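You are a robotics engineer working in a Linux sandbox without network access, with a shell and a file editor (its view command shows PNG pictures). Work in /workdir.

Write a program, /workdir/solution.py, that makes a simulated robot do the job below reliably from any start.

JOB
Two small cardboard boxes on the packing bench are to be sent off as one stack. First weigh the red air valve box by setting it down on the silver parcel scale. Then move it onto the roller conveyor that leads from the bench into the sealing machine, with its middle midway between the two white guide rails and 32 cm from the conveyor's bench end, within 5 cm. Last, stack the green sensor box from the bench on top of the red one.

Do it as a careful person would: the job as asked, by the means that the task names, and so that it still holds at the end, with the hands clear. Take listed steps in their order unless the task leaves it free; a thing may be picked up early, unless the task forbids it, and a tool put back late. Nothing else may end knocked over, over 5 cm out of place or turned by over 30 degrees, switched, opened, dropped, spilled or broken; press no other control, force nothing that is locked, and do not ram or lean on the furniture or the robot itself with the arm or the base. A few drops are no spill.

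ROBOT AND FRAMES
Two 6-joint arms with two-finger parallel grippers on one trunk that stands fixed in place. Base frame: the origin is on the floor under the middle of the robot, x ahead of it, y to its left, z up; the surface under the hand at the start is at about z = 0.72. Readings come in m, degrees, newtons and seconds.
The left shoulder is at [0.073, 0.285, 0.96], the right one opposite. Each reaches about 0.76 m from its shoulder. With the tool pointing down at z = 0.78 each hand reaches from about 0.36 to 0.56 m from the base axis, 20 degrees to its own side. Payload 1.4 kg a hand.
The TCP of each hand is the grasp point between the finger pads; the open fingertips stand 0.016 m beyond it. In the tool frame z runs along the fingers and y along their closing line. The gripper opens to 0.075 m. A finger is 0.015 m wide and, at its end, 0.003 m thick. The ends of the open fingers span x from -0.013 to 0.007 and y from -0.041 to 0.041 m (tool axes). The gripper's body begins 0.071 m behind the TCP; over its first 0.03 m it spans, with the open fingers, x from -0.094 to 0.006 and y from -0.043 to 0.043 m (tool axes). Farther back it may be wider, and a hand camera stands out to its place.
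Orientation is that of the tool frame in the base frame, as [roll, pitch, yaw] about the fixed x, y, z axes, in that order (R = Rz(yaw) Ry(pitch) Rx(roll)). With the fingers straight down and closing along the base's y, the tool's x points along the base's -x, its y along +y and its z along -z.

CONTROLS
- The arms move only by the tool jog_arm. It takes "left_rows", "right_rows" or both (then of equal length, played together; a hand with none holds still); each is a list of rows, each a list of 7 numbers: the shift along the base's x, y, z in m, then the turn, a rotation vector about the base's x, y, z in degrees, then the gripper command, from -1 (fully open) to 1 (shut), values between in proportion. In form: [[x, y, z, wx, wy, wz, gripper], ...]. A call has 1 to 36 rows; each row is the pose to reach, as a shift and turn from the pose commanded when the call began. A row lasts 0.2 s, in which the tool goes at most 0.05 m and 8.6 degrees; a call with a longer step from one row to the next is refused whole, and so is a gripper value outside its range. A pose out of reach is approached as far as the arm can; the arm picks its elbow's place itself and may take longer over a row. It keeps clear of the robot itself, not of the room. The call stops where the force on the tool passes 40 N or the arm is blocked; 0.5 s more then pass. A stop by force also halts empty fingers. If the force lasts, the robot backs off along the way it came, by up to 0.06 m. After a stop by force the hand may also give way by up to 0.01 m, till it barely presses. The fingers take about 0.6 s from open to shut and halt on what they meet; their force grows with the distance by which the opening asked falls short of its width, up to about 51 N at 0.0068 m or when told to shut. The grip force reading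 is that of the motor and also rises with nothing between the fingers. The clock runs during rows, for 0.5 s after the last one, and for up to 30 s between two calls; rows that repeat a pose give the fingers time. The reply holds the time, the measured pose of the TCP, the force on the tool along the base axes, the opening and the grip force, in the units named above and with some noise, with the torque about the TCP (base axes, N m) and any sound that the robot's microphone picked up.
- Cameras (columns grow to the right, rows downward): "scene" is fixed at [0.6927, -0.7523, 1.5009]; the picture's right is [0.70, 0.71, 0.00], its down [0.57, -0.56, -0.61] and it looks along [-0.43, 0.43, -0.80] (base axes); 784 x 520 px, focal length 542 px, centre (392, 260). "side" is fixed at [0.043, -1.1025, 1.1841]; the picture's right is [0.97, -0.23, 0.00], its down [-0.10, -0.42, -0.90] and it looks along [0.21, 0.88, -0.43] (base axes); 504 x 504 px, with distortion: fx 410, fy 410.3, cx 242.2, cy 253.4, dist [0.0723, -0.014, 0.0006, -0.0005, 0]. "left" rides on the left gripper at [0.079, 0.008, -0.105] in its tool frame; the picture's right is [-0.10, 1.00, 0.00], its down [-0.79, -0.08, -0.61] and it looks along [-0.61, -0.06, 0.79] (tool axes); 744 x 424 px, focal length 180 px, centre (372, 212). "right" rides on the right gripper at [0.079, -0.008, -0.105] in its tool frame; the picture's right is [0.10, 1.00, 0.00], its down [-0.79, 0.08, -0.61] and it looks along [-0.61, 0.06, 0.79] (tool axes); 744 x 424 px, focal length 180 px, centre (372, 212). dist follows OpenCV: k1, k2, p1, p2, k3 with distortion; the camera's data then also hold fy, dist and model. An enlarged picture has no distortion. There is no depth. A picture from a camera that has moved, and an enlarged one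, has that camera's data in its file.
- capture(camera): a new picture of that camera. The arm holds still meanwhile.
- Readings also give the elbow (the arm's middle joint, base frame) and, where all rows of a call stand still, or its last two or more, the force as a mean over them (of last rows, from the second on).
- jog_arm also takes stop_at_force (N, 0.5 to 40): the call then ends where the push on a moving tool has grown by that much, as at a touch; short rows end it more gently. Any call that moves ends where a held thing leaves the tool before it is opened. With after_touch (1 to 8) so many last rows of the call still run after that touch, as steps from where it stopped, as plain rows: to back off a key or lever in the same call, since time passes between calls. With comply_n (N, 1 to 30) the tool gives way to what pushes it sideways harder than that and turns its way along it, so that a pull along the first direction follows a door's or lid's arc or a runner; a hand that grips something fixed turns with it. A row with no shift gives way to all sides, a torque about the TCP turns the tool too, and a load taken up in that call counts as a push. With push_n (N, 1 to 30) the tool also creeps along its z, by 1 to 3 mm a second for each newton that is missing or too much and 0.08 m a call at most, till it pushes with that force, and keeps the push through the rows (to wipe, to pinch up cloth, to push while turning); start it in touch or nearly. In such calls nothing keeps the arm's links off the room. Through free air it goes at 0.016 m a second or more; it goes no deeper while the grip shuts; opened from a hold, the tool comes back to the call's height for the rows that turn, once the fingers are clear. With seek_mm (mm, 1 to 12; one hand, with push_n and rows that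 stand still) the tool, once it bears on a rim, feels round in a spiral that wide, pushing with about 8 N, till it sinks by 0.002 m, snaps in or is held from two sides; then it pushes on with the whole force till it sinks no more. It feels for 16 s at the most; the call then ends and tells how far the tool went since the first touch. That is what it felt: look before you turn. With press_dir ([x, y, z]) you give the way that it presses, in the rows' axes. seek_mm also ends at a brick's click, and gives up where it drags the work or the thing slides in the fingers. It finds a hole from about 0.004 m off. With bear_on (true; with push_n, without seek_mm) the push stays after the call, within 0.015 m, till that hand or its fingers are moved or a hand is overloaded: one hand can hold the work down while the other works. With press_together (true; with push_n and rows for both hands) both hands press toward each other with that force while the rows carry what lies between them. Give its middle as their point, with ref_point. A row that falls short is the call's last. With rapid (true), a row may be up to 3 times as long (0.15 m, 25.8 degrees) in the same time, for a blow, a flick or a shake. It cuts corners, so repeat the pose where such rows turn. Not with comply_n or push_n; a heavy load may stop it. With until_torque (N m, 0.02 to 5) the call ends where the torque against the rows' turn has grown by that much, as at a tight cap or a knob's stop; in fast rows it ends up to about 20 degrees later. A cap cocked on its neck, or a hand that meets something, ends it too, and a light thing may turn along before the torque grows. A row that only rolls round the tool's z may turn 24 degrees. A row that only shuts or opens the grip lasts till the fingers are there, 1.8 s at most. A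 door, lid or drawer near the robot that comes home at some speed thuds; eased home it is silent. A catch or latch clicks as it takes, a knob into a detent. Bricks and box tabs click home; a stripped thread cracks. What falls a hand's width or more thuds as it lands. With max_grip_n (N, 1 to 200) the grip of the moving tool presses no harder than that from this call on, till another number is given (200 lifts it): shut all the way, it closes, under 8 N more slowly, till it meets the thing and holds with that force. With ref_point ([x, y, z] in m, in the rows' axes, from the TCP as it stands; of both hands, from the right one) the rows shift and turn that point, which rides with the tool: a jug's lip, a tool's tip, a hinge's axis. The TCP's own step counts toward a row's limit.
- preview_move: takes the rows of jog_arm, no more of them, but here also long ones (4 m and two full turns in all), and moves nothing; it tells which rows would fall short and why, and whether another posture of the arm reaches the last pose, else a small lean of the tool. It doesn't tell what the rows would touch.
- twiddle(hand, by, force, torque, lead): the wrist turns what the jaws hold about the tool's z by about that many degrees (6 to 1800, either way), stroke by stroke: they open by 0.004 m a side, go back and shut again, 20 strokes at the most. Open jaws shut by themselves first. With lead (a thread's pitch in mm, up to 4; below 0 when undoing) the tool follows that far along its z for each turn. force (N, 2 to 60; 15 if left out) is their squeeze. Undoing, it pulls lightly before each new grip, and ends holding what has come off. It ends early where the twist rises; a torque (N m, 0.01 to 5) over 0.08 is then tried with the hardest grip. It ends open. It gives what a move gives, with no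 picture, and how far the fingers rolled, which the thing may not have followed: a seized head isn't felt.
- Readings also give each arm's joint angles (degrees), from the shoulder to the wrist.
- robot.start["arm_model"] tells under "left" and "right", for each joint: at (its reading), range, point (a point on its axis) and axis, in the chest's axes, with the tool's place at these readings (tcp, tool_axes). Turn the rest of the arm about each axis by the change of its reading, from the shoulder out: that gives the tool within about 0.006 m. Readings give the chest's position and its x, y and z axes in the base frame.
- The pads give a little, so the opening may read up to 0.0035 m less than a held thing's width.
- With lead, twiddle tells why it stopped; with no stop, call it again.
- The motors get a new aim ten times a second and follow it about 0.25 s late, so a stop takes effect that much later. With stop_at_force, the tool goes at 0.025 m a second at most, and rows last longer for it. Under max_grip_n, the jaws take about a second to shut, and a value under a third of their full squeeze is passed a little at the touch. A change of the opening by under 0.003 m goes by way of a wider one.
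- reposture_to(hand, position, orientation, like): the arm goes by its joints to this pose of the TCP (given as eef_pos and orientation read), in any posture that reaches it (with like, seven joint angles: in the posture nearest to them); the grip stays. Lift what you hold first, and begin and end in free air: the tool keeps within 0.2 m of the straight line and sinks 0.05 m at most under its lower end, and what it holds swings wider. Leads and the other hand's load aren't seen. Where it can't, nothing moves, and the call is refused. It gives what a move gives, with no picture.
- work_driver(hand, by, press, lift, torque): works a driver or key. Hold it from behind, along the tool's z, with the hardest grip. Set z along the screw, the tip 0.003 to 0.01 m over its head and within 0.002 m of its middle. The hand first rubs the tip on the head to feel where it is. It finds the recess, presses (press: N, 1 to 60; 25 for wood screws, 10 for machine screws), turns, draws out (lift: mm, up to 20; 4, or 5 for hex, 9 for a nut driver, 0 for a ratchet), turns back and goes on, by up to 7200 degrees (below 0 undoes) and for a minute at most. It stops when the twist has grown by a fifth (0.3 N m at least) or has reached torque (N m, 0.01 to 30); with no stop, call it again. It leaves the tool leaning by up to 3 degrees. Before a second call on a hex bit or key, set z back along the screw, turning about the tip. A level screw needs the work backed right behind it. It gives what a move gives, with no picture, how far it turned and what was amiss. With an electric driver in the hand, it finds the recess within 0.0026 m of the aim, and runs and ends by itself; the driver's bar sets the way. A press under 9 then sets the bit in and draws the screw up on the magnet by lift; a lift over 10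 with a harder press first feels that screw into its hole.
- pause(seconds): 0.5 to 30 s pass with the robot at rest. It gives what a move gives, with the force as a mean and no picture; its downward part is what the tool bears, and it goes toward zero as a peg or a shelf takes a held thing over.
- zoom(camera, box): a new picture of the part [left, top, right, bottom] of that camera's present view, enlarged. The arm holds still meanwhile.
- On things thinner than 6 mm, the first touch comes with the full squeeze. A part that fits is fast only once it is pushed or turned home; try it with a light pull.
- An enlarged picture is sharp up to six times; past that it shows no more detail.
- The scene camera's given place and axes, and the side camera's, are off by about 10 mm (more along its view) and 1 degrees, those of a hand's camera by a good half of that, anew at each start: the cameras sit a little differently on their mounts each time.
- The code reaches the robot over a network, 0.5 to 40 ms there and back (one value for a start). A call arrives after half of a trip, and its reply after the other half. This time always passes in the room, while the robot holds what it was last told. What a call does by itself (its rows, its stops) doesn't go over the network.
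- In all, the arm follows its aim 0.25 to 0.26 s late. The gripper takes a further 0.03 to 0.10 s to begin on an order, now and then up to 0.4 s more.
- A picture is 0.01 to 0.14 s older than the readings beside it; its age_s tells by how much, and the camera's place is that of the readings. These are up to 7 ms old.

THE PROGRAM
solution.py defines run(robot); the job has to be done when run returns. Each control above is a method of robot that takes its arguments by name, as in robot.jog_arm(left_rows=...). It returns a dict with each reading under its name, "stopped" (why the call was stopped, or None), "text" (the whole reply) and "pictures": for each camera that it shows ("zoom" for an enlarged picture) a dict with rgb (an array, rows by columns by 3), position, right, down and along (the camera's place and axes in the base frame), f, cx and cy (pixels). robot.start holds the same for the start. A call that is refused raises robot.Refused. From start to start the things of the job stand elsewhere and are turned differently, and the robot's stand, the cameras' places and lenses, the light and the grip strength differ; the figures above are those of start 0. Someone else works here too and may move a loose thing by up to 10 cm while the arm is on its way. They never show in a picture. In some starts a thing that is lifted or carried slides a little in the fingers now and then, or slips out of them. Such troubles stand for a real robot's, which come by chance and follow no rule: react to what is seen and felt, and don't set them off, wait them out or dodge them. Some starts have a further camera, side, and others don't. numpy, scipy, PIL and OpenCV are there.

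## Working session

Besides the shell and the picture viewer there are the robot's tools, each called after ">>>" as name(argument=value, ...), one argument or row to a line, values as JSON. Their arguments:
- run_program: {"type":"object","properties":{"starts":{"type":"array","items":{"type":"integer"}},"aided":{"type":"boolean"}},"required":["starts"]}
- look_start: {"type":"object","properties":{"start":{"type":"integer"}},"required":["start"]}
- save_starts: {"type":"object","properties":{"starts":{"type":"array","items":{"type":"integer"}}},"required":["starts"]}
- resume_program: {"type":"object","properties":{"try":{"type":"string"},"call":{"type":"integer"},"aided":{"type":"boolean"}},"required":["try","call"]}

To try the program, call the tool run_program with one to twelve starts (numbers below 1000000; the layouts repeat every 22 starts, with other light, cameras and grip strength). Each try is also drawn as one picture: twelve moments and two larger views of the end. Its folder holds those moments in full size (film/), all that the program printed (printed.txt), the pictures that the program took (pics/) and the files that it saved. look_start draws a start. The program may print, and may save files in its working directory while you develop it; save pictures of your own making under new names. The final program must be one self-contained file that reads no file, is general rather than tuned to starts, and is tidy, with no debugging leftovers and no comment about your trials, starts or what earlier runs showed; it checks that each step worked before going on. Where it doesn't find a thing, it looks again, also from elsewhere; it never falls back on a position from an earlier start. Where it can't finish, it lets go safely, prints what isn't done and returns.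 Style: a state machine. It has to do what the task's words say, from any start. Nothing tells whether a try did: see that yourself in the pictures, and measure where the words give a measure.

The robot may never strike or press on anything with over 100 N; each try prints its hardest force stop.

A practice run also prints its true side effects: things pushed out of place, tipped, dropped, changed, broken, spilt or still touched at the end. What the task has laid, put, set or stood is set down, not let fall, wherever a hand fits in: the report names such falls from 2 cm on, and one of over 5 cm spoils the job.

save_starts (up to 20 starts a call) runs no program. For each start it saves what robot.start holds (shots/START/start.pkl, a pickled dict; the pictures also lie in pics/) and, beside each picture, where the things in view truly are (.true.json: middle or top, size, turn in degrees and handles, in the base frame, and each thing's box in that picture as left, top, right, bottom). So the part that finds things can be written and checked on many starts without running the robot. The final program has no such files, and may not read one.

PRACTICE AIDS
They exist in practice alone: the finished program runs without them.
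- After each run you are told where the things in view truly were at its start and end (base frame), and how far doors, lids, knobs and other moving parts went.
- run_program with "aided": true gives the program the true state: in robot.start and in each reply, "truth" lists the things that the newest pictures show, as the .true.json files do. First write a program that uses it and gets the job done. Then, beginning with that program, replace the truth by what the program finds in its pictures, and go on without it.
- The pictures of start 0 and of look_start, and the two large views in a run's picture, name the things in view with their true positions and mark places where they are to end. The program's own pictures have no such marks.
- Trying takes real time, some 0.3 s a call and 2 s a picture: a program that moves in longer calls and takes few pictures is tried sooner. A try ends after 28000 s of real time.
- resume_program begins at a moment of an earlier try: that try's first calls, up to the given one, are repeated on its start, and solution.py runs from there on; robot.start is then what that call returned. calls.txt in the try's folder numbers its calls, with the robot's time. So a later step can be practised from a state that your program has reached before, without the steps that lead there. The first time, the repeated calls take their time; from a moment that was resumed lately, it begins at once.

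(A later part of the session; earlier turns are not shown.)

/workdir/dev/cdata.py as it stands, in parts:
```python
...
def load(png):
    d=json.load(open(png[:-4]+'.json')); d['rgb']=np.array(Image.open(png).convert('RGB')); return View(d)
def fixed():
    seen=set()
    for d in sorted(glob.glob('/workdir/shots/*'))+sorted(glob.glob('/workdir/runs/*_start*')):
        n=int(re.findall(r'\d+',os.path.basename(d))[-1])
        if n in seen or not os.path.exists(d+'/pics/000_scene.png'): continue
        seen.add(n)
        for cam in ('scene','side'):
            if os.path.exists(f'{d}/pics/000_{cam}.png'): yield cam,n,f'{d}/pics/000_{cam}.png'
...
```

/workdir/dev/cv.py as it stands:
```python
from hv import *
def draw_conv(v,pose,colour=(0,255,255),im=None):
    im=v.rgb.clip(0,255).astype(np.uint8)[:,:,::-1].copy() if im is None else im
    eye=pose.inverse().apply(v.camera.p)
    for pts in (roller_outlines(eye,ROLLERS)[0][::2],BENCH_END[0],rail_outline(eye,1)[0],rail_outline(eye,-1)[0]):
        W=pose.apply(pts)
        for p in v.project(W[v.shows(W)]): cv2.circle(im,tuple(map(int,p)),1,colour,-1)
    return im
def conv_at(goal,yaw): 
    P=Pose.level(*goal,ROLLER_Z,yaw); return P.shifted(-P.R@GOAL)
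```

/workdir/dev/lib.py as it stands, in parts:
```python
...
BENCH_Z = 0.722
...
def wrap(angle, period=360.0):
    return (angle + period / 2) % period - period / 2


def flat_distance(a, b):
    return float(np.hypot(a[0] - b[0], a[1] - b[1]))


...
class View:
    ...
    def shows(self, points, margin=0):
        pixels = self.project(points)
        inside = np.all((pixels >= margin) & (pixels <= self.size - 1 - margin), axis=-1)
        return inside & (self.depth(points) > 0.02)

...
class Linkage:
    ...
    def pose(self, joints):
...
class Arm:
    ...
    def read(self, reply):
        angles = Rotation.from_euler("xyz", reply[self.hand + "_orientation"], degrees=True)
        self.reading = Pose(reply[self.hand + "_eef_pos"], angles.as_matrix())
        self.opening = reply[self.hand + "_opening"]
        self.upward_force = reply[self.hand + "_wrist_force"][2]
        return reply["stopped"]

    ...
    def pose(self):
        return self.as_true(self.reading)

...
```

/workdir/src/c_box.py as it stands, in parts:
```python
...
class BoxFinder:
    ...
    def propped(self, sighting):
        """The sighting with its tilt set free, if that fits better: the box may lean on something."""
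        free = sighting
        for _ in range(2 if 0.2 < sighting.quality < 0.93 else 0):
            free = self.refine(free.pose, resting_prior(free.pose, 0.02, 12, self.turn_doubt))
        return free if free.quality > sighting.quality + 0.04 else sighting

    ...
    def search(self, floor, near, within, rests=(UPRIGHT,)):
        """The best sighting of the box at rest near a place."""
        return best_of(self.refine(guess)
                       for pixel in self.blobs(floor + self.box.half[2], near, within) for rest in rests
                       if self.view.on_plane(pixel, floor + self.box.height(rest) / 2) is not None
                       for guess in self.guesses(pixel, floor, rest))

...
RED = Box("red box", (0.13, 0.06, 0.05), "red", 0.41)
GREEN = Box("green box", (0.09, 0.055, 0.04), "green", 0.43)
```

```bash
cd /workdir && cat dev/cdata.py dev/common.py; cat dev/t_box4.py; ls shots | wc -l; ls shots | tr '\n' ' '; cat dev/t_d1.py; python dev/t_g1.py 2>&1 | tail -60
```

```text
from cv import *
import glob,json,os,re
from PIL import Image
GOALS=pickle.load(open('/workdir/dev/goals.pkl','rb'))
def truth(n): g,y=GOALS[n%22]; return conv_at(g,y)
def load(png):
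    d=json.load(open(png[:-4]+'.json')); d['rgb']=np.array(Image.open(png).convert('RGB')); return View(d)
def fixed():
    seen=set()
    for d in sorted(glob.glob('/workdir/shots/*'))+sorted(glob.glob('/workdir/runs/*_start*')):
        n=int(re.findall(r'\d+',os.path.basename(d))[-1])
        if n in seen or not os.path.exists(d+'/pics/000_scene.png'): continue
        seen.add(n)
        for cam in ('scene','side'):
            if os.path.exists(f'{d}/pics/000_{cam}.png'): yield cam,n,f'{d}/pics/000_{cam}.png'
def hands():
    for d in sorted(glob.glob('/workdir/runs/*_start*/debug.txt')):
        run=d.split('/')[3]; L=open(d).read()
        if 'check_conveyor ->' not in L or int(run[:3])<15: continue
        pre=L[:L.index('check_conveyor ->')]; post=pre[pre.rindex('search ->'):]
        m=re.search(r'conve \[\s*([-\d.]+)\s+([-\d.]+)\s+[-\d.]+\s*\] y(-?\d+)',post)
        for i in re.findall(r'look (\d+)',post): yield 'hand',int(run.split('start')[1]),(run,int(i),[float(x) for x in m.groups()])
import pickle, json, glob, numpy as np, cv2
from scipy.spatial.transform import Rotation as Rot
def load(s):
    return pickle.load(open(f'/workdir/shots/{s}/start.pkl','rb'))
_T={}
def truth(s):
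    L=s%22
    if L in _T: return _T[L]
    th={}
    for k in range(L,1000,22):
        for f in glob.glob(f'/workdir/shots/{k}/pics/*.true.json'):
            for t in json.load(open(f))['things']:
                n=t['name']
                if n=='parts pack': n='red' if t['size'][0]>0.11 else 'green'
                th[n]=t
    _T[L]=th
    return th
import sys; sys.path.insert(0,'dev')
from common import *
from lib import *
from multiprocessing import Pool
def one(s):
    st=load(s); T=truth(s); out=[]
    for cam in st['pictures']:
        for box,n in ((RED,'red'),(GREEN,'green')):
            v=View(st['pictures'][cam]); c=np.array(T[n]['centre'])
            if cam in('left','right'):
                e=Rotation.from_euler('xyz',st[cam+'_orientation'],degrees=True).as_matrix(); hide_hand(v,Pose(st[cam+'_eef_pos'],e),0.075); v.doubt=0.01,4
            v.hide(Pose.level(*c,T[n]['yaw']).apply(box.corners*1.7))
            F=BoxFinder(box,v)
            q=[F.propped(F.search(BENCH_Z-sunk,WORK_AREA,WORK_RADIUS,rests)) for rests,sunk in (((UPRIGHT,),0),(FALLEN,0),(WEDGED,0.015))]
            out.append((s,cam,n,[round(x.quality,2) for x in q],[None if x.pose is None else x.pose.p.round(2) for x in q]))
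    return out
if __name__=='__main__':
    R=sum(Pool(2).map(one,range(22)),[])
    for r in sorted(R,key=lambda r:-max(r[3]))[:16]: print(r[:4],r[4][int(np.argmax(r[3]))])
61
0 1 10 11 1112 12 13 14 15 16 17 18 19 2 20 2000 2001 2002 2003 2004 2005 2006 2007 2008 2009 2010 2011 2012 2013 2014 2015 2016 2017 2018 2019 21 22 23 24 25 26 27 28 29 3 30 31 32 33 34 35 36 37 38 39 4 5 6 7 8 9 from cdata import *
np.set_printoptions(precision=1)
class R: start=pickle.load(open('shots/1112/start.pkl','rb'))
job=Job(R); job.conveyor_checked=True; W=job.world; W.poses.update({'scale':Pose.level(0.58,-0.482,0.74,0),GREEN:Pose.level(.68,-.16,.742,0)})
W.poses['conveyor']=conv_at([0.110,-0.604],0); place=np.array([0.115,-0.618,0.745])
for f in ('078_scene','079_side'):
    v=load(f'runs/035_start1112/pics/{f}.png'); red=job.find_near(RED,v,place,0.06)
    for sh in (0,1):
        c=refine_conveyor(v,W.poses['conveyor'].shifted(sh*(red.pose.p-place)*[1,1,0])); print(f,round(red.quality,2),round(c.quality,2),(red.pose.p-c.pose.apply(GOAL))*1000)
023_start18 red 0.6 False 4 107.1 25.6 27.0 recover -> choose [788, 788, 838, 880]
023_start18 red 7.9 True 1 0.0 -4.6 -4.6 grasp -> choose [888]
023_start4 red 0.1 True 2 9.4 3.0 3.0 held [-1.2 -0.7 -1.4] [-0.4 [753, 745]
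023_start4 gre -2.4 True 2 11.2 4.0 4.0 held [ 0.2  0.7 41.9] [89.8 [773, 764]
023_start7 red 0.7 True 2 11.8 1.8 2.8 held [-2.3  0.4 -3.2] [-0.3 [775, 764]
023_start7 gre -2.6 True 4 10.0 3.2 3.2 held [-2.1 -0.2  2.9] [-0.7 [752, 743, 744, 743]
025_start11 red -66.4 True 1 0.0 -2.0 -2.0 grasp -> choose [880]
025_start18 red 1.1 True 4 12.3 3.9 4.9 held [-13.4   1.   20.4] [ [818, 804, 805, 806]
025_start18 red 0.1 True 4 17.3 4.4 4.4 held [-0.8  0.2 -1.8] [-0.6 [778, 758, 761, 762]
025_start4 red -0.8 True 3 13.5 4.3 4.3 held [ 0.5 -0.7  0.5] [-0.3 [758, 744, 746]
025_start4 red 1.9 True 2 13.9 4.4 4.5 held [-1.9 -0.5  0.3] [0.3 [757, 749]
025_start4 gre 11.4 True 1 0.0 -0.5 -0.5 grasp -> choose [890]
025_start7 gre -5.2 True 2 13.4 2.9 3.5 held [-1.4 -0.4  1.5] [-0.9 [755, 744]
026_start0 gre -7.9 True 2 4.7 1.4 2.1 held [-2.3  0.7  2.3] [1.3 [758, 754]
026_start10 red -1.8 True 3 13.3 4.2 4.2 held [ 1.  -0.4 -0.4] [ 0.2 [779, 768, 766]
026_start10 gre -8.5 True 1 0.0 -3.4 -3.4 grasp -> choose [877]
026_start10 gre -1.7 True 4 12.8 3.3 3.3 held [-3.   0.2 14. ] [-89. [776, 763, 763, 764]
026_start10 gre -5.2 True 2 14.3 3.1 4.5 held [-2.3  0.   4. ] [-0.7 [761, 747]
026_start11 gre -2.2 True 2 11.3 3.0 3.0 held [-1.4 -0.2  2.8] [-1.1 [758, 747]
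026_start21 red 4.0 True 2 11.1 6.0 6.0 held [-2.   0.2 -0.4] [-0.2 [760, 752]
026_start3 gre 0.6 True 4 10.5 1.1 1.7 grasp -> choose [756, 753, 748, 746]
026_start7 gre -3.4 True 2 14.4 3.2 4.0 held [-0.8 -0.2  3.9] [-1.1 [757, 744]
027_start1050 gre 0.9 True 2 12.4 3.5 3.5 held [6.5 0.2 2.7] [-0.7 30 [768, 756]
027_start1051 gre -3.4 True 3 11.0 0.9 3.7 held [-0.4  0.   1.2] [-0.8 [762, 757, 751]
027_start1054 red -17.2 True 1 0.0 -5.7 -5.7 grasp -> choose [879]
027_start1054 red -1.1 True 2 10.6 1.9 1.9 held [-1.8  0.5  1. ] [-0.1 [776, 767]
027_start1054 red 4.8 True 2 18.6 4.0 4.0 held [ 1.   0.2 -1.7] [ 0.2 [775, 757]
027_start1058 red -62.6 True 2 18.3 -2.6 -1.7 grasp -> choose [868, 885]
027_start1058 red -2.7 True 2 16.9 2.8 2.8 held [ 0.6 -1.4 -1.5] [  0. [765, 750]
027_start1059 gre -59.6 True 2 16.3 -4.8 -2.5 grasp -> choose [869, 885]
027_start1068 red -2.1 True 2 12.6 3.7 3.7 held [ 2.4 -1.6 -0. ] [  0. [761, 749]
027_start1068 red -0.7 True 2 13.7 4.2 4.2 held [-2.5 -0.1  0.2] [  0. [783, 770]
027_start1070 red 2.2 True 2 11.8 3.2 3.2 held [-0.3  0.3 -0.5] [ 0.2 [758, 748]
027_start1071 gre -3.0 True 3 15.0 4.1 5.0 held [-1.2  0.3  5.3] [-0.2 [759, 742, 745]
028_start1082 red 9.9 True 1 0.0 -1.7 -1.7 grasp -> choose [876]
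028_start1082 red -3.3 False 4 96.0 16.3 16.3 recover -> choose [804, 804, 851, 899]
028_start1084 gre -6.1 True 2 15.7 2.6 2.6 held [-2.4  0.4  5.5] [-1.1 [767, 752]
028_start1085 red 2.9 True 4 10.7 2.2 2.2 held [-2.6  0.4 -3. ] [ 0. [771, 762, 762, 763]
028_start1086 red 13.4 True 1 0.0 -2.2 -2.2 grasp -> choose [880]
028_start1088 red 86.4 True 2 17.5 -3.1 -3.1 grasp -> choose [871, 887]
028_start1088 red -0.4 True 4 16.7 2.6 2.6 held [-6.7  0.  19.3] [  0. [781, 765, 767, 765]
028_start1091 red -5.1 True 4 9.1 0.5 0.5 grasp -> choose [773, 764, 765, 765]
028_start1091 red -3.9 True 4 11.4 0.9 1.0 grasp -> choose [776, 762, 764, 767]
028_start1091 red -4.4 True 4 10.5 0.0 0.1 held [-9.   0.3 -4.9] [-0. [775, 774, 769, 766]
028_start1094 red 0.0 True 4 24.3 4.1 4.1 held [-10.   -0.4  -6.8] [- [788, 774, 769, 764]
028_start1094 gre -2.4 True 2 11.9 0.8 0.8 held [-1.5 -0.1  3.4] [-1.1 [752, 742]
028_start1098 red -3.6 True 4 11.2 3.5 5.8 held [-1.8 -1.1 -2.4] [ 0.6 [772, 766, 762, 762]
028_start1098 gre 2.6 True 2 9.9 2.3 4.7 held [ 3.9 -0.2  4.1] [-0.4 [773, 763]
029_start1079 red -58.9 True 1 0.0 -4.9 -4.9 grasp -> choose [875]
029_start1085 red -43.5 True 2 16.9 -3.5 -3.5 grasp -> choose [874, 890]
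029_start1091 gre 2.2 True 4 11.0 3.5 5.2 held [2.3 0.5 1.5] [ 0.  40 [769, 760, 760, 758]
031_start1105 red 59.8 True 1 0.0 -3.5 -3.5 grasp -> choose [878]
033_start1047 gre 4.2 True 4 10.7 1.3 3.2 held [-8.   0.3 -3. ] [-0.3 [761, 761, 760, 752]
033_start1104 gre 0.4 True 2 9.3 1.2 3.2 held [1.7 0.1 5.2] [ 0.3 10 [760, 750]
034_start1070 red -47.6 True 1 0.0 -2.5 -2.5 grasp -> choose [882]
034_start1070 red 2.7 False 4 97.9 16.2 17.7 recover -> choose [787, 787, 839, 885]
034_start1070 red -4.0 True 2 15.9 4.9 5.3 held [-0.3 -0.4 -0.7] [-0.1 [760, 746]
034_start1105 red 1.0 True 3 14.8 2.4 3.2 held [-0.1  0.7  0.2] [ 0.7 [758, 742, 744]
036_start1112 red -3.4 False 4 98.7 16.1 16.3 recover -> choose [788, 788, 838, 885]
036_start1112 red -3.7 True 4 9.6 1.0 1.0 held [-0.1 -1.2  2.3] [ -0. [756, 746, 747, 750]
```

```bash
cd /workdir && cat src/a_geometry.py src/b_view.py src/g_linkage.py
```

```text
"""Weigh the red box, set it on the conveyor and stack the green box on it.

The program is a state machine (class Job).  Fixed cameras give a first idea of where things
are; every grasp and every placing is then aimed with the camera of the hand that does it.
Lengths are in metres and angles in degrees, in the base frame unless said otherwise.
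"""
import itertools
from collections import Counter
from dataclasses import dataclass

import cv2
import numpy as np
from scipy import ndimage
from scipy.spatial.transform import Rotation

X, Y, Z = np.eye(3)
BENCH_Z = 0.722


# ------------------------------------------------------------------------------------ geometry

def unit(v):
    return np.asarray(v, float) / np.linalg.norm(v)


def turn(rotvec):
    """Rotation matrices of rotation vectors in degrees."""
    matrices = Rotation.from_rotvec(np.reshape(rotvec, (-1, 3)), degrees=True).as_matrix()
    return matrices.reshape(np.shape(rotvec) + (3,))


def rotated(R, v):
    return (R @ v[..., None])[..., 0]


def rotvec(R):
    return Rotation.from_matrix(R).as_rotvec(degrees=True)


def angle_between(a, b):
    return np.degrees(np.arccos(np.clip(unit(a) @ unit(b), -1, 1)))


def shortest_turn(a, b):
    """The smallest rotation that takes direction a to direction b."""
    axis = np.cross(a, b)
    if np.linalg.norm(axis) < 1e-9:
        return np.eye(3)
    return turn(unit(axis) * angle_between(a, b))


def heading(v):
    v = np.asarray(v)
    return np.degrees(np.arctan2(v[..., 1], v[..., 0]))


def wrap(angle, period=360.0):
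    return (angle + period / 2) % period - period / 2


def flat_distance(a, b):
    return float(np.hypot(a[0] - b[0], a[1] - b[1]))


class Pose:
    """A place p and a rotation R, or arrays of them."""

    def __init__(self, p, R):
        self.p, self.R = np.array(p, float), np.array(R, float)

    @staticmethod
    def level(x, y, z, yaw):
        return Pose([x, y, z], turn(Z * yaw))

    @staticmethod
    def stack(poses):
        return Pose([pose.p for pose in poses], [pose.R for pose in poses])

    def __getitem__(self, index):
        return Pose(self.p[index], self.R[index])

    def __matmul__(self, other):
        return Pose(self.p + rotated(self.R, other.p), self.R @ other.R)

    def inverse(self):
        return Pose(-self.R.T @ self.p, self.R.T)

    def apply(self, points):
        spread = self.p[..., None, :] if self.p.ndim > 1 else self.p
        return np.asarray(points) @ np.swapaxes(self.R, -1, -2) + spread

    def shifted(self, step):
        return Pose(self.p + step, self.R)

    def turned(self, R, about):
        return Pose(about + R @ (self.p - about), R @ self.R)

    @property
    def yaw(self):
        return heading(self.R[..., 0])

    @property
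    def lean(self):
        return angle_between(self.R[:, 2], Z)

    def is_near(self, other, length, angle):
        return (np.linalg.norm(self.p - other.p) < length
                and np.linalg.norm(rotvec(self.R @ other.R.T)) < angle)


HOME = Pose.level(0, 0, 0, 0)
HALF_TURN = Pose.level(0, 0, 0, 180)


def levelling(pose):
    """The smallest rotation that stands one of a pose's axes upright."""
    return shortest_turn(max(np.vstack([pose.R.T, -pose.R.T]), key=lambda axis: axis[2]), Z)


def rectangle(centre, half_a, half_b):
    centre, a, b = (np.asarray(v, float) for v in (centre, half_a, half_b))
    return np.array([centre - a - b, centre + a - b, centre + a + b, centre - a + b])


# ------------------------------------------------------------------------------------ pictures

class View:
    """A picture without distortion or colour cast, and the pinhole camera that took it."""

    def __init__(self, picture, like=None):
        rgb = np.asarray(picture["rgb"], np.float32)
        self.f, self.centre = picture["f"], np.array([picture["cx"], picture["cy"]]) - 0.5
        if picture.get("dist") is not None:
            ideal = np.array([[self.f, 0, self.centre[0]], [0, self.f, self.centre[1]], [0, 0, 1]])
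            real = ideal.copy()
            real[1, 1] = picture.get("fy", self.f)
            rgb = cv2.undistort(rgb, real, np.asarray(picture["dist"], float), None, ideal)
        few = rgb[::4, ::4].reshape(-1, 3)
        neutral = few[(np.ptp(few, axis=1) < 0.25 * few.max(axis=1)) & (few.max(axis=1) < 245)]
        self.cast = like.cast if like else neutral.mean(axis=0) if len(neutral) > 100 else np.ones(3)
        self.rgb = rgb * (self.cast.mean() / self.cast).astype(np.float32)
        self.grey = self.rgb.mean(axis=2)
        self.size = np.array(rgb.shape[1::-1])
        self.hidden = np.zeros(self.grey.shape, bool)
        self.doubt = 0.003, 0.7     # how far heights and tilts may seem off in this view
        axes = np.array([picture["right"], picture["down"], picture["along"]], float).T
        self.camera = Pose(picture["position"], Rotation.from_matrix(axes).as_matrix())

    def depth(self, points):
        return (np.asarray(points) - self.camera.p) @ self.camera.R[:, 2]

    def project(self, points):
        local = (np.asarray(points) - self.camera.p) @ self.camera.R
        return self.centre + self.f * local[..., :2] / np.maximum(local[..., 2:], 1e-3)

    def rays(self, pixels):
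        flat = (np.asarray(pixels, float) - self.centre) / self.f
        return np.concatenate([flat, np.ones_like(flat[..., :1])], axis=-1) @ self.camera.R.T

    def on_plane(self, pixel, z):
        """Where the ray of a pixel comes down to height z, or None."""
        ray = self.rays(pixel)
        if ray[2] > -0.05 or z >= self.camera.p[2]:
            return None
        return self.camera.p + ray * (z - self.camera.p[2]) / ray[2]

    def shows(self, points, margin=0):
        pixels = self.project(points)
        inside = np.all((pixels >= margin) & (pixels <= self.size - 1 - margin), axis=-1)
        return inside & (self.depth(points) > 0.02)

    @staticmethod
    def sample(image, pixels):
        """Values of an image at a two-dimensional array of pixels."""
        pixels = np.clip(pixels, -1e4, 1e4).astype(np.float32)
        return cv2.remap(image, pixels, None, cv2.INTER_LINEAR, borderMode=cv2.BORDER_REPLICATE)

    def plan(self, frame, radius, cell):
        """The picture laid onto a square in a frame's xy plane, and the cells that are seen."""
        ticks = np.arange(-round(radius / cell), round(radius / cell) + 1) * cell
        x, y = np.meshgrid(ticks, ticks)
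        points = frame.apply(np.stack([x, y, 0 * x], axis=-1))
        pixels = self.project(points)
        seen = self.shows(points, 2) & (self.sample(self.hidden.astype(np.float32), pixels) < 0.5)
        blur = np.clip(0.4 * cell * self.f / np.linalg.norm(frame.p - self.camera.p), 0.3, 5)
        return self.sample(cv2.GaussianBlur(self.rgb, (0, 0), blur), pixels), seen

    def sees(self, points, margin):
        """Which points lie in the picture and are not hidden."""
        u, v = np.clip(np.rint(self.project(points)), 0, self.size - 1).astype(int).T
        return self.shows(points, margin) & ~self.hidden[v, u]

    def hide(self, points):
        """Marks the pixels behind a convex body as hidden."""
        pixels = np.clip(self.project(points), -5e3, 5e3).astype(np.int32)
        mask = cv2.fillConvexPoly(np.zeros(self.grey.shape, np.uint8), cv2.convexHull(pixels), 1)
        self.hidden = self.hidden | (cv2.dilate(mask, np.ones((7, 7), np.uint8)) > 0)


def find_edges(image, pixels, outward, reach, kind="drop", width=2):
    """Along each outward direction, the offset and strength of the best drop, step or valley."""
    offsets = np.arange(-(reach + width), reach + width + 0.25, 0.5)
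    along = outward[:, ::-1] * [1, -1]
    line = pixels[:, None] + offsets[None, :, None] * outward[:, None]
    profile = sum(View.sample(image, line + side * along[:, None]) for side in (-1, 0, 1)) / 3
    taps = np.arange(-2 * width, 2 * width + 1) / 2
    bell = np.exp(-2 * (taps / width) ** 2)
    kernel = bell.mean() - bell if kind == "valley" else -taps * bell
    drop = ndimage.correlate1d(profile, 2 * kernel / np.abs(kernel).sum(), axis=1, mode="nearest")
    drop = np.abs(drop) if kind == "step" else drop
    liking = np.where(np.abs(offsets) <= reach, 1 - 0.4 * (offsets / reach) ** 2, 0)
    best = np.clip(np.argmax(drop * liking, axis=1), 1, len(offsets) - 2)
    before, peak, after = (drop[np.arange(len(best)), best + k] for k in (-1, 0, 1))
    fine = np.clip((after - before) / np.maximum(2 * (2 * peak - before - after), 1e-6), -1, 1)
    return offsets[best] + fine / 2, peak


NO_EDGES = np.zeros((0, 3)), np.zeros((0, 2)), np.zeros(0), np.zeros(0)


def fit_edges(view, pose, measure, reaches, prior):
    """Move a pose until its model's edges lie on the picture's.

    measure(pose, reach) yields model points, outward directions in the picture, the offsets at
    which the edges were seen and weights.  prior(pose) gives residuals in standard deviations.
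    Returns the pose and the share of the edge points that agree with it.
    """
    def nudged(pose, step):
        return Pose(pose.p + step[:3] / 1000, turn(step[3:]) @ pose.R)

    agreement = 0.0
    for reach in reaches:
        points, outward, offsets, weights = map(np.concatenate, zip(*measure(pose, reach), NO_EDGES))
        if np.count_nonzero(weights) < 10:
            return pose, 0.0
        seen = np.sum(view.project(pose.apply(points)) * outward, axis=1) + offsets

        def errors(pose):
            edge = np.sum(view.project(pose.apply(points)) * outward, axis=1) - seen
            return np.concatenate([edge, prior(pose)])

        for spread in (reach / 2, reach / 4, max(reach / 8, 0.5)):
            error = errors(pose)
            slope = np.array([errors(nudged(pose, d)) - error for d in np.eye(6) * 0.05]).T / 0.05
            weight = np.ones(len(error))
            weight[:len(seen)] = weights / (1 + (error[:len(seen)] / spread) ** 2) / (2 * spread) ** 2
            normal = slope.T @ (slope * weight[:, None]) + 1e-4 * np.eye(6)
            pose = nudged(pose, -np.linalg.solve(normal, slope.T @ (weight * error)))
        agreement = np.mean((np.abs(errors(pose)[:len(seen)]) < 1.5) & (weights > 0.1))
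    return pose, float(agreement)


def outline_points(view, pose, corners, spacing):
    """Points along the outline of a convex model polygon, and their outward directions."""
    pixels = view.project(pose.apply(corners))
    points, outward = [], []
    for i in range(len(corners)):
        side = pixels[i] - pixels[i - 1]
        length = np.linalg.norm(side)
        if length < 1.5:
            continue
        normal = np.array([side[1], -side[0]]) / length
        normal *= np.sign(normal @ (pixels[i] - pixels.mean(axis=0))) or 1
        count = int(np.clip(length / spacing, 1, 40))
        for share in (np.arange(count) + 1) / (count + 1):
            points.append(corners[i - 1] + share * (corners[i] - corners[i - 1]))
            outward.append(normal)
    return np.array(points).reshape(-1, 3), np.array(outward).reshape(-1, 2)


def edges_across(view, pose, points, normals, reach, kind, image=None, width=2):
    """Measures the edges at model points, given the normals that lie in the model's surface."""
    keep = view.sees(pose.apply(points), 4)
    points, normals = points[keep], normals[keep]
    if not keep.any():
        return NO_EDGES
    pixels = view.project(pose.apply(points))
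    along = view.project(pose.apply(points + 0.002 * np.cross(normals, Z))) - pixels
    outward = along[:, ::-1] * [1, -1] / np.linalg.norm(along, axis=1, keepdims=True)
    beyond = view.project(pose.apply(points + 0.002 * normals)) - pixels
    outward *= np.sign(np.sum(outward * beyond, axis=1, keepdims=True))
    image = view.grey if image is None else image
    offsets, strength = find_edges(image, pixels, outward, reach, kind, width)
    return points, outward, offsets, np.clip((strength - 2) / 10, 0, 1)


def line_points(start, end, normal, count):
    return np.linspace(start, end, count), np.tile(np.asarray(normal, float), (count, 1))


def resting_prior(guess, height_doubt, tilt_doubt, turn_doubt=np.inf):
    """Holds a pose to the height, the tilt and the turn of a guess, and leaves the rest free."""
    def residuals(pose):
        change = np.degrees(pose.R @ guess.R.T)
        return np.array([*change[:2, 2] / tilt_doubt, change[1, 0] / turn_doubt,
                         (pose.p[2] - guess.p[2]) / height_doubt])

    return residuals


@dataclass
class Sighting:
    pose: Pose
    quality: float      # 0 to 1: how well the model matches the picture


NOT_SEEN = Sighting(None, 0.0)


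def best_of(sightings):
    return max(sightings, key=lambda sighting: sighting.quality, default=NOT_SEEN)


# ---------------------------------------------------------------------------------------- arms

FULLY_OPEN = 0.075
GRIP_FORCE, GUARD_FORCE = 30, 30
DOWN = np.diag([-1.0, 1.0, -1.0])               # fingers down, closing along y
WRIST_TO_TCP = np.array([0.044, 0.0, 0.1663])   # in tool axes
SHOULDER_OFFSET, UPPER_ARM, FOREARM, WRIST_LINK = 0.02, 0.264, 0.2522, 0.074
FOREARM_BEND = np.arctan2(0.06, 0.245)
JOINT_LOW = np.array([-140, -80, 0, -84, 8, -110])
JOINT_HIGH = np.array([140, 112, 168, 84, 172, 110])


class Linkage:
    """The kinematics of one arm.  Joint angles count as the right arm's do."""

    def __init__(self, base):
        self.base = np.array(base, float)

    def solve(self, pose):
        """Joint angles for tool poses, and how far the arm is from being stretched."""
        def dot(a, b):
            return np.sum(a * b, axis=-1)

        wrist = pose.p - pose.R @ WRIST_TO_TCP - self.base
        azimuth = np.arctan2(wrist[..., 1], wrist[..., 0])
        out = np.stack([np.cos(azimuth), np.sin(azimuth), 0 * azimuth], axis=-1)
        across = np.cross(Z, out)
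        x, z = pose.R[..., 0], pose.R[..., 2]
        lean = np.arctan2(dot(z, out), -z[..., 2])
        r = dot(wrist, out) - WRIST_LINK * np.sin(lean) - SHOULDER_OFFSET
        h = wrist[..., 2] + WRIST_LINK * np.cos(lean)
        span = np.hypot(r, h)
        bend = np.arccos(np.clip(
            (span ** 2 - UPPER_ARM ** 2 - FOREARM ** 2) / (2 * UPPER_ARM * FOREARM), -1, 1))
        shoulder = np.arctan2(r, h) - np.arctan2(FOREARM * np.sin(bend),
                                                 UPPER_ARM + FOREARM * np.cos(bend))
        elbow = bend + FOREARM_BEND
        inward = -np.cos(lean)[..., None] * out - np.sin(lean)[..., None] * Z
        joints = [azimuth, shoulder, elbow, np.pi - lean - shoulder - elbow,
                  np.arccos(np.clip(dot(z, across), -1, 1)),
                  np.arctan2(dot(np.cross(inward, x), z), dot(inward, x))]
        return np.degrees(np.stack(joints, axis=-1)), UPPER_ARM + FOREARM - span

    def pose(self, joints):
        azimuth, shoulder, elbow, wrist, swing, roll = joints
        upper = turn(Y * shoulder)
        fore = turn(Y * (shoulder + elbow - np.degrees(FOREARM_BEND)))
        hand = turn(Y * (shoulder + elbow + wrist))
        R = hand @ turn(X * (swing - 90)) @ turn(Z * roll)
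        p = (SHOULDER_OFFSET * X + UPPER_ARM * upper[:, 2] + FOREARM * fore[:, 2]
             + WRIST_LINK * hand[:, 2] + R @ WRIST_TO_TCP)
        return Pose(self.base, turn(Z * azimuth)) @ Pose(p, R)

    def spare(self, pose):
        """The reach to spare at tool poses; below zero where they cannot be taken."""
        joints, slack = self.solve(pose)
        return np.where(np.all((joints > JOINT_LOW) & (joints < JOINT_HIGH), axis=-1), slack, -1.0)

    def within_reach(self, pose, spare):
        """The pose, drawn toward the shoulder if it lies too far out, and down if too high."""
        most = np.clip(flat_distance(self.base, pose.p) - 0.3, 0.001, 0.2)
        inward = np.outer(np.arange(0, most, 0.005), unit((self.base - pose.p) * [1, 1, 0]))
        for drop in np.arange(0, max(pose.p[2] - 0.85, 0.001), 0.01):
            options = Pose(pose.p + inward - drop * Z, np.tile(pose.R, (len(inward), 1, 1)))
            feasible = self.spare(options) >= spare
            if feasible.any():
                return options[feasible.argmax()]
        return pose

    def sweep(self, start, end):
        """Poses from start to end by way of the joints, at an evenly changing height."""
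        first, last = (self.solve(pose)[0] for pose in (start, end))
        shares = np.linspace(0, 1, 3 + int(np.abs(last - first).max() / 4))[1:-1]
        poses = [self.pose(first + share * (last - first)) for share in shares]
        for pose, share in zip(poses, shares):
            pose.p[2] = start.p[2] + share * (end.p[2] - start.p[2])
        return [self.within_reach(pose, 0.002) for pose in poses] + [end]
```

```bash
cd /workdir && for r in 036_start1112 034_start1070 028_start1082 023_start18; do echo == $r; grep -n -B16 -A8 "^recover -> choose" runs/$r/debug.txt | head -34 | sed 's/  */ /g' | cut -c1-170; done
```

```text
== 036_start1112
113- #68 look 17 r fq0.96
114- sight True red b [ 513. -248.7 747. ] y105 l0 err[ 6. -4.7 0. ] -1.3 tl0 q [100. 100.] tilt [-0.9 -2.5 0. ] sag 2.6
115-check_placing -> choose 
116-choose -> approach 
117- #69 jog r 5 p [ 510.5 -231.6 849.4] F [7.8 1. 0.6] o 75.1 0.0 
118- #70 look 18 r fq0.96
119- sight True red b [ 517.3 -243. 745.9] y105 l5 err[10.3 1. -1.1] -1.0 tl0 q [99.9 99.9] tilt [-0.9 -2.5 0. ] sag 2.6
120-approach -> grasp hold [-0. 0. 1.1] [180. 0. -20.]
121- #71 jog r 4 p [ 509.6 -233.6 796.5] F [ 5.1 1. -0.1] o 75.1 0.1 
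122- #72 jog r 1 p [ 510. -234.8 796.1] F [-1.4 -0.1 -0.7] o 75.1 0.0 
123- #73 look 19 r fq0.96
124- sight True red b [ 512.7 -245.3 746. ] y105 l5 err[ 5.7 -1.3 -1. ] -0.7 tl0 q [99.4 99.4] tilt [-0.9 -2.5 0. ] sag 2.6
125- #74 jog r 8 p [ 517.6 -234.8 788.3] F [-0.1 3.1 15.4] o 75.1 0.1 
126- #76 jog r 3 p [ 517.6 -234.9 788.3] F [-1.8 3.3 15.6] o 75.1 0.1 
127- #77 jog r 7 p [ 496.7 -228. 837.9] F [ 1.7 -0.1 -2.6] o 75.1 0.1 
128- #78 jog r 2 p [ 503.8 -220.8 885. ] F [ 0. -0.6 -2. ] o 75.1 0.1 
129:recover -> choose 
130-choose -> approach 
131- #79 jog r 7 p [ 519.2 -261.9 860. ] F [-9. 1.4 -2.3] o 75.1 0.0 
132- #80 look 20 r fq0.96
133- sight True red b [ 511.3 -247.2 747. ] y105 l0 err[ 4.3 -3.2 0. ] -1.1 tl0 q [100. 100.] tilt [-0.6 -0. 0. ] sag 1.1
134-approach -> grasp hold [-0. 0. 6.3] [180. -5. 20.]
135- #81 jog r 5 p [ 516. -255.5 801.8] F [-11.7 1.9 2. ] o 75.1 0.0 
136- #82 jog r 1 p [ 519.4 -254.1 799.1] F [-13.3 0.5 0.1] o 75.1 0.1 
137- #83 look 21 r fq0.96
== 034_start1070
30-grasp -> choose 
31-choose -> approach 
32- #13 jog r 3 p [ 474. -282.3 859.6] F [1.2 0.2 2.4] o 75.0 0.1 
33- #14 look 4 r fq1.00
34- sight True red b [ 467.1 -286.6 747. ] y93 l0 err[4.1 0.4 0. ] 1.9 tl0 q [99.9 99.9] tilt [ 1.8 -3.5 0. ] sag -0.7
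35-approach -> grasp hold [-0. 0. -0.] [0. 0. 0.]
36- #15 jog r 5 p [ 470.8 -284.6 791.1] F [1. 0.2 1.7] o 75.0 0.0 
37- #16 jog r 1 p [ 462.6 -286.2 785.3] F [-5.9 -0.9 0.2] o 75.0 0.1 
38- #17 jog r 1 p [ 465.3 -287. 787.3] F [-3.3 0. -1.1] o 75.0 0.2 
39- #18 jog r 1 p [ 468.5 -286.9 791. ] F [-2.4 -0.1 -1. ] o 75.0 0.2 
40- #19 look 5 r fq1.00
41- sight True red b [ 464.3 -285.9 747. ] y93 l0 err[1.3 1.1 0. ] 1.8 tl0 q [99.8 99.8] tilt [ 1.7 -3. 0. ] sag 0.2
42- #20 jog r 8 p [ 473.3 -286.3 787.1] F [ 1.6 1.9 15.2] o 75.0 0.0 
43- #22 jog r 3 p [ 473.3 -286.3 787.1] F [ 3.3 2.4 16.7] o 75.0 0.1 
44- #23 jog r 7 p [ 461.9 -287.1 839.1] F [ 0.7 0. -1.7] o 75.0 0.0 
45- #24 jog r 1 p [ 472.8 -285.6 885. ] F [ 2.1 -0.2 -2.1] o 75.0 0.1 
46:recover -> choose 
47-choose -> approach 
48- #25 jog r 4 p [ 468. -305. 855.7] F [ 0.6 -0.4 2. ] o 75.0 0.1 
49- #26 look 6 r fq1.00
50- sight True red b [ 463.2 -285.4 747. ] y93 l0 err[0.2 1.6 0. ] 1.8 tl0 q [99.9 99.9] tilt [ 0.9 -2.2 0. ] sag -2.6
51-approach -> grasp hold [ 0. -0. 1.1] [ -0. 0. -20.]
52- #27 jog r 5 p [ 465.5 -296.7 789.1] F [ 0.5 -1. 1.4] o 75.0 0.1 
53- #28 jog r 1 p [ 462.7 -295.1 786.4] F [ 1.5 -0.2 0.1] o 75.0 0.0 
54- #29 jog r 1 p [ 461. -293. 784.6] F [ 3.9 -0.3 -1.2] o 75.0 0.0 
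== 028_start1082
80- sight True red b [ 423.9 -504.3 765. ] y45 l0 q [98.6 98.6] tilt [3.7 2.4 0. ] sag 2.4
81-check_placing -> choose 
82-choose -> approach 
83- #43 jog r 2 p [ 426.8 -503.3 865.7] F [ 5.3 -2.4 -1.5] o 74.8 0.1 
84- #44 look 14 r fq0.96
85- sight True red b [ 422.8 -507.6 765. ] y45 l0 q [94.8 94.8] tilt [2.8 1.8 0. ] sag 1.9
86-approach -> grasp hold [-0. -0. -0.] [-180. 0. 0.]
87- #45 jog r 4 p [ 423.1 -507.3 821.9] F [0.4 0. 2.7] o 74.8 0.0 
88- #46 jog r 1 p [ 419.2 -504.7 807.8] F [-4.2 2.8 0.1] o 74.8 0.0 
89- #47 jog r 1 p [ 424.2 -507.5 812.4] F [-6.5 4.3 1.3] o 74.8 0.1 
90- #48 look 15 r fq0.96
91- sight True red b [ 421.7 -507.9 765. ] y45 l0 q [89.7 91.9] tilt [2.6 0.7 0. ] sag 0.8
92- #49 jog r 8 p [ 426.9 -510. 803.5] F [-6.3 3.2 17.6] o 75.1 1.0 
93- #51 jog r 3 p [ 427.1 -509.8 803.5] F [-4.2 1.8 17.1] o 74.8 0.7 
94- #52 jog r 7 p [ 417.1 -506.1 850.9] F [-0.8 -0.2 -1.6] o 74.8 0.0 
95- #53 jog r 2 p [ 423.3 -511.3 899.4] F [-1. 1.7 -1.6] o 74.8 0.1 
96:recover -> choose 
97-choose -> approach 
98- #54 jog r 24 p [ 425.3 -511.5 872. ] F [ 0.8 -1.1 1.4] o 74.8 0.1 
99- #55 look 16 r fq0.96
100- sight True red b [ 427.1 -504.7 765. ] y45 l0 q [96.6 96.6] tilt [1. 1.1 0. ] sag 2.5
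101-approach -> grasp hold [-0. -0. -0.] [0. 0. 0.]
102- #56 jog r 4 p [ 427.6 -504.5 815.2] F [-2.2 0.3 2.5] o 74.8 0.0 
103- #57 jog r 1 p [ 427.1 -504.6 811.2] F [ 2.6 -1.3 2.3] o 74.8 0.1 
104- #58 look 17 r fq0.96
== 023_start18
149- sight True red b [ 491.6 -198.7 749. ] y160 l90u[-1. 0. 0.] err[ 10.6 12.3 -34. ] -64.4 tl150 q [70.5 70.5] tilt [-0.6 -0.8 0. ] sag 2.7
150-approach -> grasp hold [-25. -0. 0.] [ -0. 0. -55.]
151- #101 jog r 5 p [ 479.8 -185.6 818.6] F [-3.2 -1.9 2.7] o 74.9 0.1 
152- #102 jog r 1 p [ 481.6 -186.5 817.4] F [ 3.9 4.3 -1.2] o 74.9 0.1 
153- #103 jog r 1 p [ 480.3 -187.1 817.8] F [-2.6 -1.5 -1.3] o 74.9 0.0 
154- #104 jog r 1 p [ 481.6 -186.9 823.8] F [ 3.8 3.3 -1.9] o 74.9 0.0 
155- #105 look 27 r fq1.00
156- sight True red b [ 493.7 -199.6 736.6] y-118 l90u[-1. 0. -0.] err[ 12.7 11.4 -46.4] 17.6 tl150 q [69.7 69.7] tilt [-0.8 -0.6 0. ] sag 2.7
157- #106 jog r 11 p [ 498.8 -196.3 789.9] F [-6.3 0.8 7.9] o 74.9 0.3 
158- #107 jog r 1 p [ 506.7 -200.8 788.7] F [-5.5 1.9 15. ] o 74.9 0.4 
159- #108 jog r 1 p [ 506. -200.6 787. ] F [-8.7 2.2 22. ] o 74.9 1.1 
160- #109 jog r 1 p [ 505.9 -200.2 785.2] F [-12. 3.7 28.3] o 74.9 1.1 
161- #111 jog r 3 p [ 506.1 -200.4 785.2] F [-9.3 4.6 27.7] o 74.9 0.7 
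162- #112 jog r 7 p [ 448. -175.7 790.3] F [ 4.8 2.2 -2.6] o 74.9 0.1 
163- #114 jog r 3 p [ 447.7 -175.6 790.1] F [ 5.3 1.2 -1.3] o 74.9 0.1 
164- #115 jog r 7 p [ 423.9 -157.3 878.5] F [ 2.4 0.8 -1.1] o 74.9 0.0 
165:recover -> choose 
166-choose -> approach 
167- #116 jog r 13 p [ 498.8 -195.4 871.3] F [0.6 0.8 2.2] o 74.9 0.0 
168- #117 look 28 r fq1.00
169- sight True red b [ 415.5 -230. 739.8] y-56 l90u[-1. 0. -0.] err[-19.5 -21. -7.2] 83.2 tl180 q [ 4.4 63.2] tilt [3.1 0.9 0. ] sag 2.7
170-approach -> choose 
171-choose -> approach 
172- #118 jog r 13 p [ 383.4 -198.7 856.7] F [ 0.5 -1.8 0.7] o 74.9 0.0 
173- #119 look 29 r fq1.00
174- sight True red b [ 409.3 -219.6 734.5] y-36 l96u[-1. -0. -0.1] err[-25.7 -10.6 -12.5] -77.1 tl180 q [59. 63.8] tilt [3.1 0.9 0. ] sag 2.7
175-approach -> grasp hold [-25. -0. -0.] [ -0. 0. -40.]
176- #120 jog r 4 p [ 392.3 -199. 808.7] F [-1.1 -0.8 3.4] o 74.9 0.0 
177- #121 jog r 1 p [ 391.7 -201.9 806.5] F [0.4 1.9 0.2] o 74.9 0.1 
178- #122 look 30 r fq1.00
179- sight True red b [ 415.1 -225.8 720.1] y-25 l100u[-1. -0.1 -0.2] err[-19.9 -16.8 -26.9] -66.0 tl180 q [54. 54.] tilt [3.1 0.9 0. ] sag 2.7
180- #123 jog r 12 p [ 415.2 -209.4 787.7] F [-12.2 1.3 25.8] o 74.9 0.0 
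181- #125 jog r 3 p [ 415.2 -209.3 787.8] F [-12.8 1.6 27.2] o 74.9 0.1 
182- #126 jog r 8 p [ 370.4 -193.5 838.4] F [ 1. -0.3 -3.2] o 74.9 0.0 
```

```bash
cd /workdir && cat > dev/t_f3.py <<'E'
from cdata import *
from common import truth as things
from multiprocessing import Pool
class Old(BoxFinder):
    def __init__(s,*a): super().__init__(*a); s.evened=s.chroma
def work(a):
    cam,n,png=a; cv2.setNumThreads(1); v=load(png); T=things(n); out=[]
    for box,k in ((RED,'red'),(GREEN,'green')):
        c=np.array(T[k]['centre'])
        if not v.shows(c): continue
        row=[]
        for C in (Old,BoxFinder):
            F=C(box,v); s=F.propped(F.search(BENCH_Z,c,0.2))
            row+= [s.quality, flat_distance(s.pose.p,c)*1000, abs(wrap(s.pose.yaw-T[k]['yaw'],180)), s.pose.lean] if s.pose else [0,999,99,0]
        out.append((cam,n,k,row))
    return out
if __name__=='__main__':
    R=sum(Pool(2).map(work,list(fixed())),[])
    for cam in('scene','side'):
        for k in('red','green'):
            A=np.array([r[3] for r in R if r[0]==cam and r[2]==k])
            print(cam,k,len(A),*[f'| q>.7 {np.mean(A[:,o]>.7):.2f} q>.45 {np.mean(A[:,o]>.45):.2f} medq {np.median(A[:,o]):.2f} wrong&q>.45 {np.sum((A[:,o]>.45)&((A[:,o+1]>60)|(A[:,o+2]>15)))}' for o in(0,4)])
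    for r in R:
        if abs(r[3][0]-r[3][4])>0.2: print(*r[:3],np.round(r[3],2))
E
time python dev/t_f3.py
```

```text
scene red 125 | q>.7 0.98 q>.45 1.00 medq 0.95 wrong&q>.45 0 | q>.7 0.98 q>.45 1.00 medq 0.95 wrong&q>.45 0
scene green 125 | q>.7 0.89 q>.45 0.98 medq 0.88 wrong&q>.45 0 | q>.7 0.89 q>.45 0.98 medq 0.88 wrong&q>.45 0
side red 125 | q>.7 0.95 q>.45 0.99 medq 0.93 wrong&q>.45 0 | q>.7 0.94 q>.45 0.99 medq 0.93 wrong&q>.45 0
side green 125 | q>.7 0.90 q>.45 0.97 medq 0.89 wrong&q>.45 1 | q>.7 0.90 q>.45 0.97 medq 0.89 wrong&q>.45 1
scene 1036 green [ 0.92 18.91  0.63  3.54  0.59 20.77  0.36  3.04]
real	1m54.949s
user	3m40.991s
sys	0m1.867s
```

```bash
cd /workdir && cat > dev/t_s1.py <<'E'
import glob,re,numpy as np
rows=[]
for d in sorted(glob.glob('runs/0[23]*_start*/debug.txt')):
    run=d.split('/')[1]
    if int(run[:3])<21: continue
    L=open(d).read()
    s=[float(x) for x in re.findall(r'sag (-?[\d.]+)',L)]
    if s: rows.append((run,min(s),max(s),np.abs(np.diff([0]+s)).max(),s))
A=np.array([r[1:4] for r in rows]); print(len(A)); print(np.percentile(A,[0,1,10,50,90,99,100],axis=0))
for r in sorted(rows,key=lambda r:-max(-r[1],r[2]))[:10]: print(r[0],r[4][:45])
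E
python dev/t_s1.py; cat runs/035_start1119/printed.txt; tail -12 runs/035_start1119/calls.txt | cut -c1-220
```

```text
71
[[-13.8    0.5    3.1 ]
 [-13.66   1.9    3.17]
 [ -9.9    4.8    5.9 ]
 [ -3.4    9.2    9.9 ]
 [ -0.4   12.6   15.7 ]
 [  1.66  13.83  19.56]
 [  3.2   13.9   19.7 ]]
022_start1046 [2.3, -1.6, 0.3, 2.1, -0.4, 0.1, 0.1, 4.2, 4.2, 4.1, 3.6, 7.3, 5.8, 12.7, 13.4, 13.4, 13.4, 13.9, 13.8, 2.0, 2.2, 1.3, 0.1, 13.8, 9.4, 9.7, 8.8]
027_start1050 [0.0, -13.8, -12.4, -12.4, -12.4, 6.2, 7.0, 11.0, 5.5, -4.4, -5.1, -4.6, -3.3, 4.8, 8.3, 8.6, 8.6, 6.8, 6.4, 4.9, 6.6, 8.5, 8.5, 6.9, 6.9, 5.6, 6.9, 8.4, 5.1, 3.2, 3.2, 4.5]
036_start1112 [2.4, 0.5, 1.0, 1.9, 0.4, 0.3, 1.0, 1.3, -0.5, 0.6, 2.6, 2.6, 2.6, 1.1, -0.8, 0.5, 0.5, 5.9, 4.5, 5.5, 5.8, 6.7, 6.4, 5.7, 8.0, 8.5, 8.4, 10.4, 5.0, 12.5, 12.8, 12.8, 13.8, 13.3, 12.9, 1.1, 2.1, 1.2, -0.6, 2.6, 0.7, 2.0, 1.7, 0.6, 1.3]
028_start1094 [0.0, -13.1, -12.5, -12.0, -12.0, -13.6, 6.1, 8.7, 10.4, 7.9, 7.8, 7.3, 9.2, 5.5, -2.4, -3.6, -3.9, -0.4, 4.8, 6.8, 8.3, 7.1, 1.2, 1.3, 2.7]
022_start1047 [5.1, 6.5, 5.9, 6.2, 6.2, 6.7, 5.3, 6.4, 7.3, -3.5, 9.8, 11.0, 10.8, 13.5, 13.5, 13.5, -2.9, -0.5, -0.7, 1.0, 1.5, 0.9, -2.9, -2.9, 11.3, 12.2, -1.8, -4.0, -3.8, -0.9]
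027_start1071 [0.6, 0.5, -0.4, -0.4, 3.2, 2.8, 1.1, 0.9, 4.2, 0.3, 4.2, 5.2, 1.9, 1.0, 1.1, 0.2, -2.9, -2.9, -1.7, -1.9, 6.3, 3.0, 3.0, 13.5, 13.5, 0.6, 1.7]
027_start1058 [-5.7, -0.8, -0.5, 2.1, -7.6, -7.3, -8.0, -8.7, -9.4, -9.5, 0.5, 1.5, 1.0, 1.0, 1.4, -0.2, -0.6, -0.2, -0.2, -3.8, -4.2, -3.6, -2.1, 6.0, -9.7, -12.0, -12.0, -12.0, -13.1, -13.4, -13.2, -13.2, -5.5, -7.0, -5.7, -4.7, 9.7, 3.0, 3.0, 6.4]
022_start1042 [1.2, -0.5, -0.9, -0.9, 6.6, 7.3, 4.6, 3.7, 4.9, 4.4, -10.0, -1.4, -5.1, 1.6, 3.6, 13.1, 6.1, 6.2, 9.5]
028_start1085 [0.8, 1.2, 0.8, 0.4, 0.0, 0.6, 1.0, 0.9, 1.7, 2.0, 1.9, 0.8, 0.2, 0.2, 0.7, 0.5, 0.5, 0.6, 5.7, -1.0, -1.7, -1.5, 6.3, 3.2, 3.4, 3.4, -13.0, -5.2]
023_start4 [-0.0, -0.8, -1.1, -1.1, -0.0, 0.2, -0.1, -0.5, 6.2, -1.3, -1.3, -1.6, -1.8, -2.0, -1.9, -1.9, -2.0, -2.4, -2.0, -2.0, -2.0, -2.5, -1.6, -1.6, -1.9, -1.3, -2.3, -1.5, -1.1, -1.0, -2.0, -2.0, -1.7, -2.4, -2.1, -12.9, -3.7, -2.6, -2.8, 10.0, 9.0, 9.9, 9.9]
The red box is weighed.
check_delivery: the arm fell short
Done: the red box is weighed and lies on the conveyor, with the green box on top.
84 105.1 s jog_arm
85 105.8 s jog_arm
86 107.3 s jog_arm
87 108.5 s jog_arm
88 109.4 s jog_arm
89 110.3 s jog_arm
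90 111.6 s jog_arm
91 113.5 s jog_arm
92 114.5 s pause
93 114.5 s capture
94 114.7 s capture
95 120.3 s jog_arm
```

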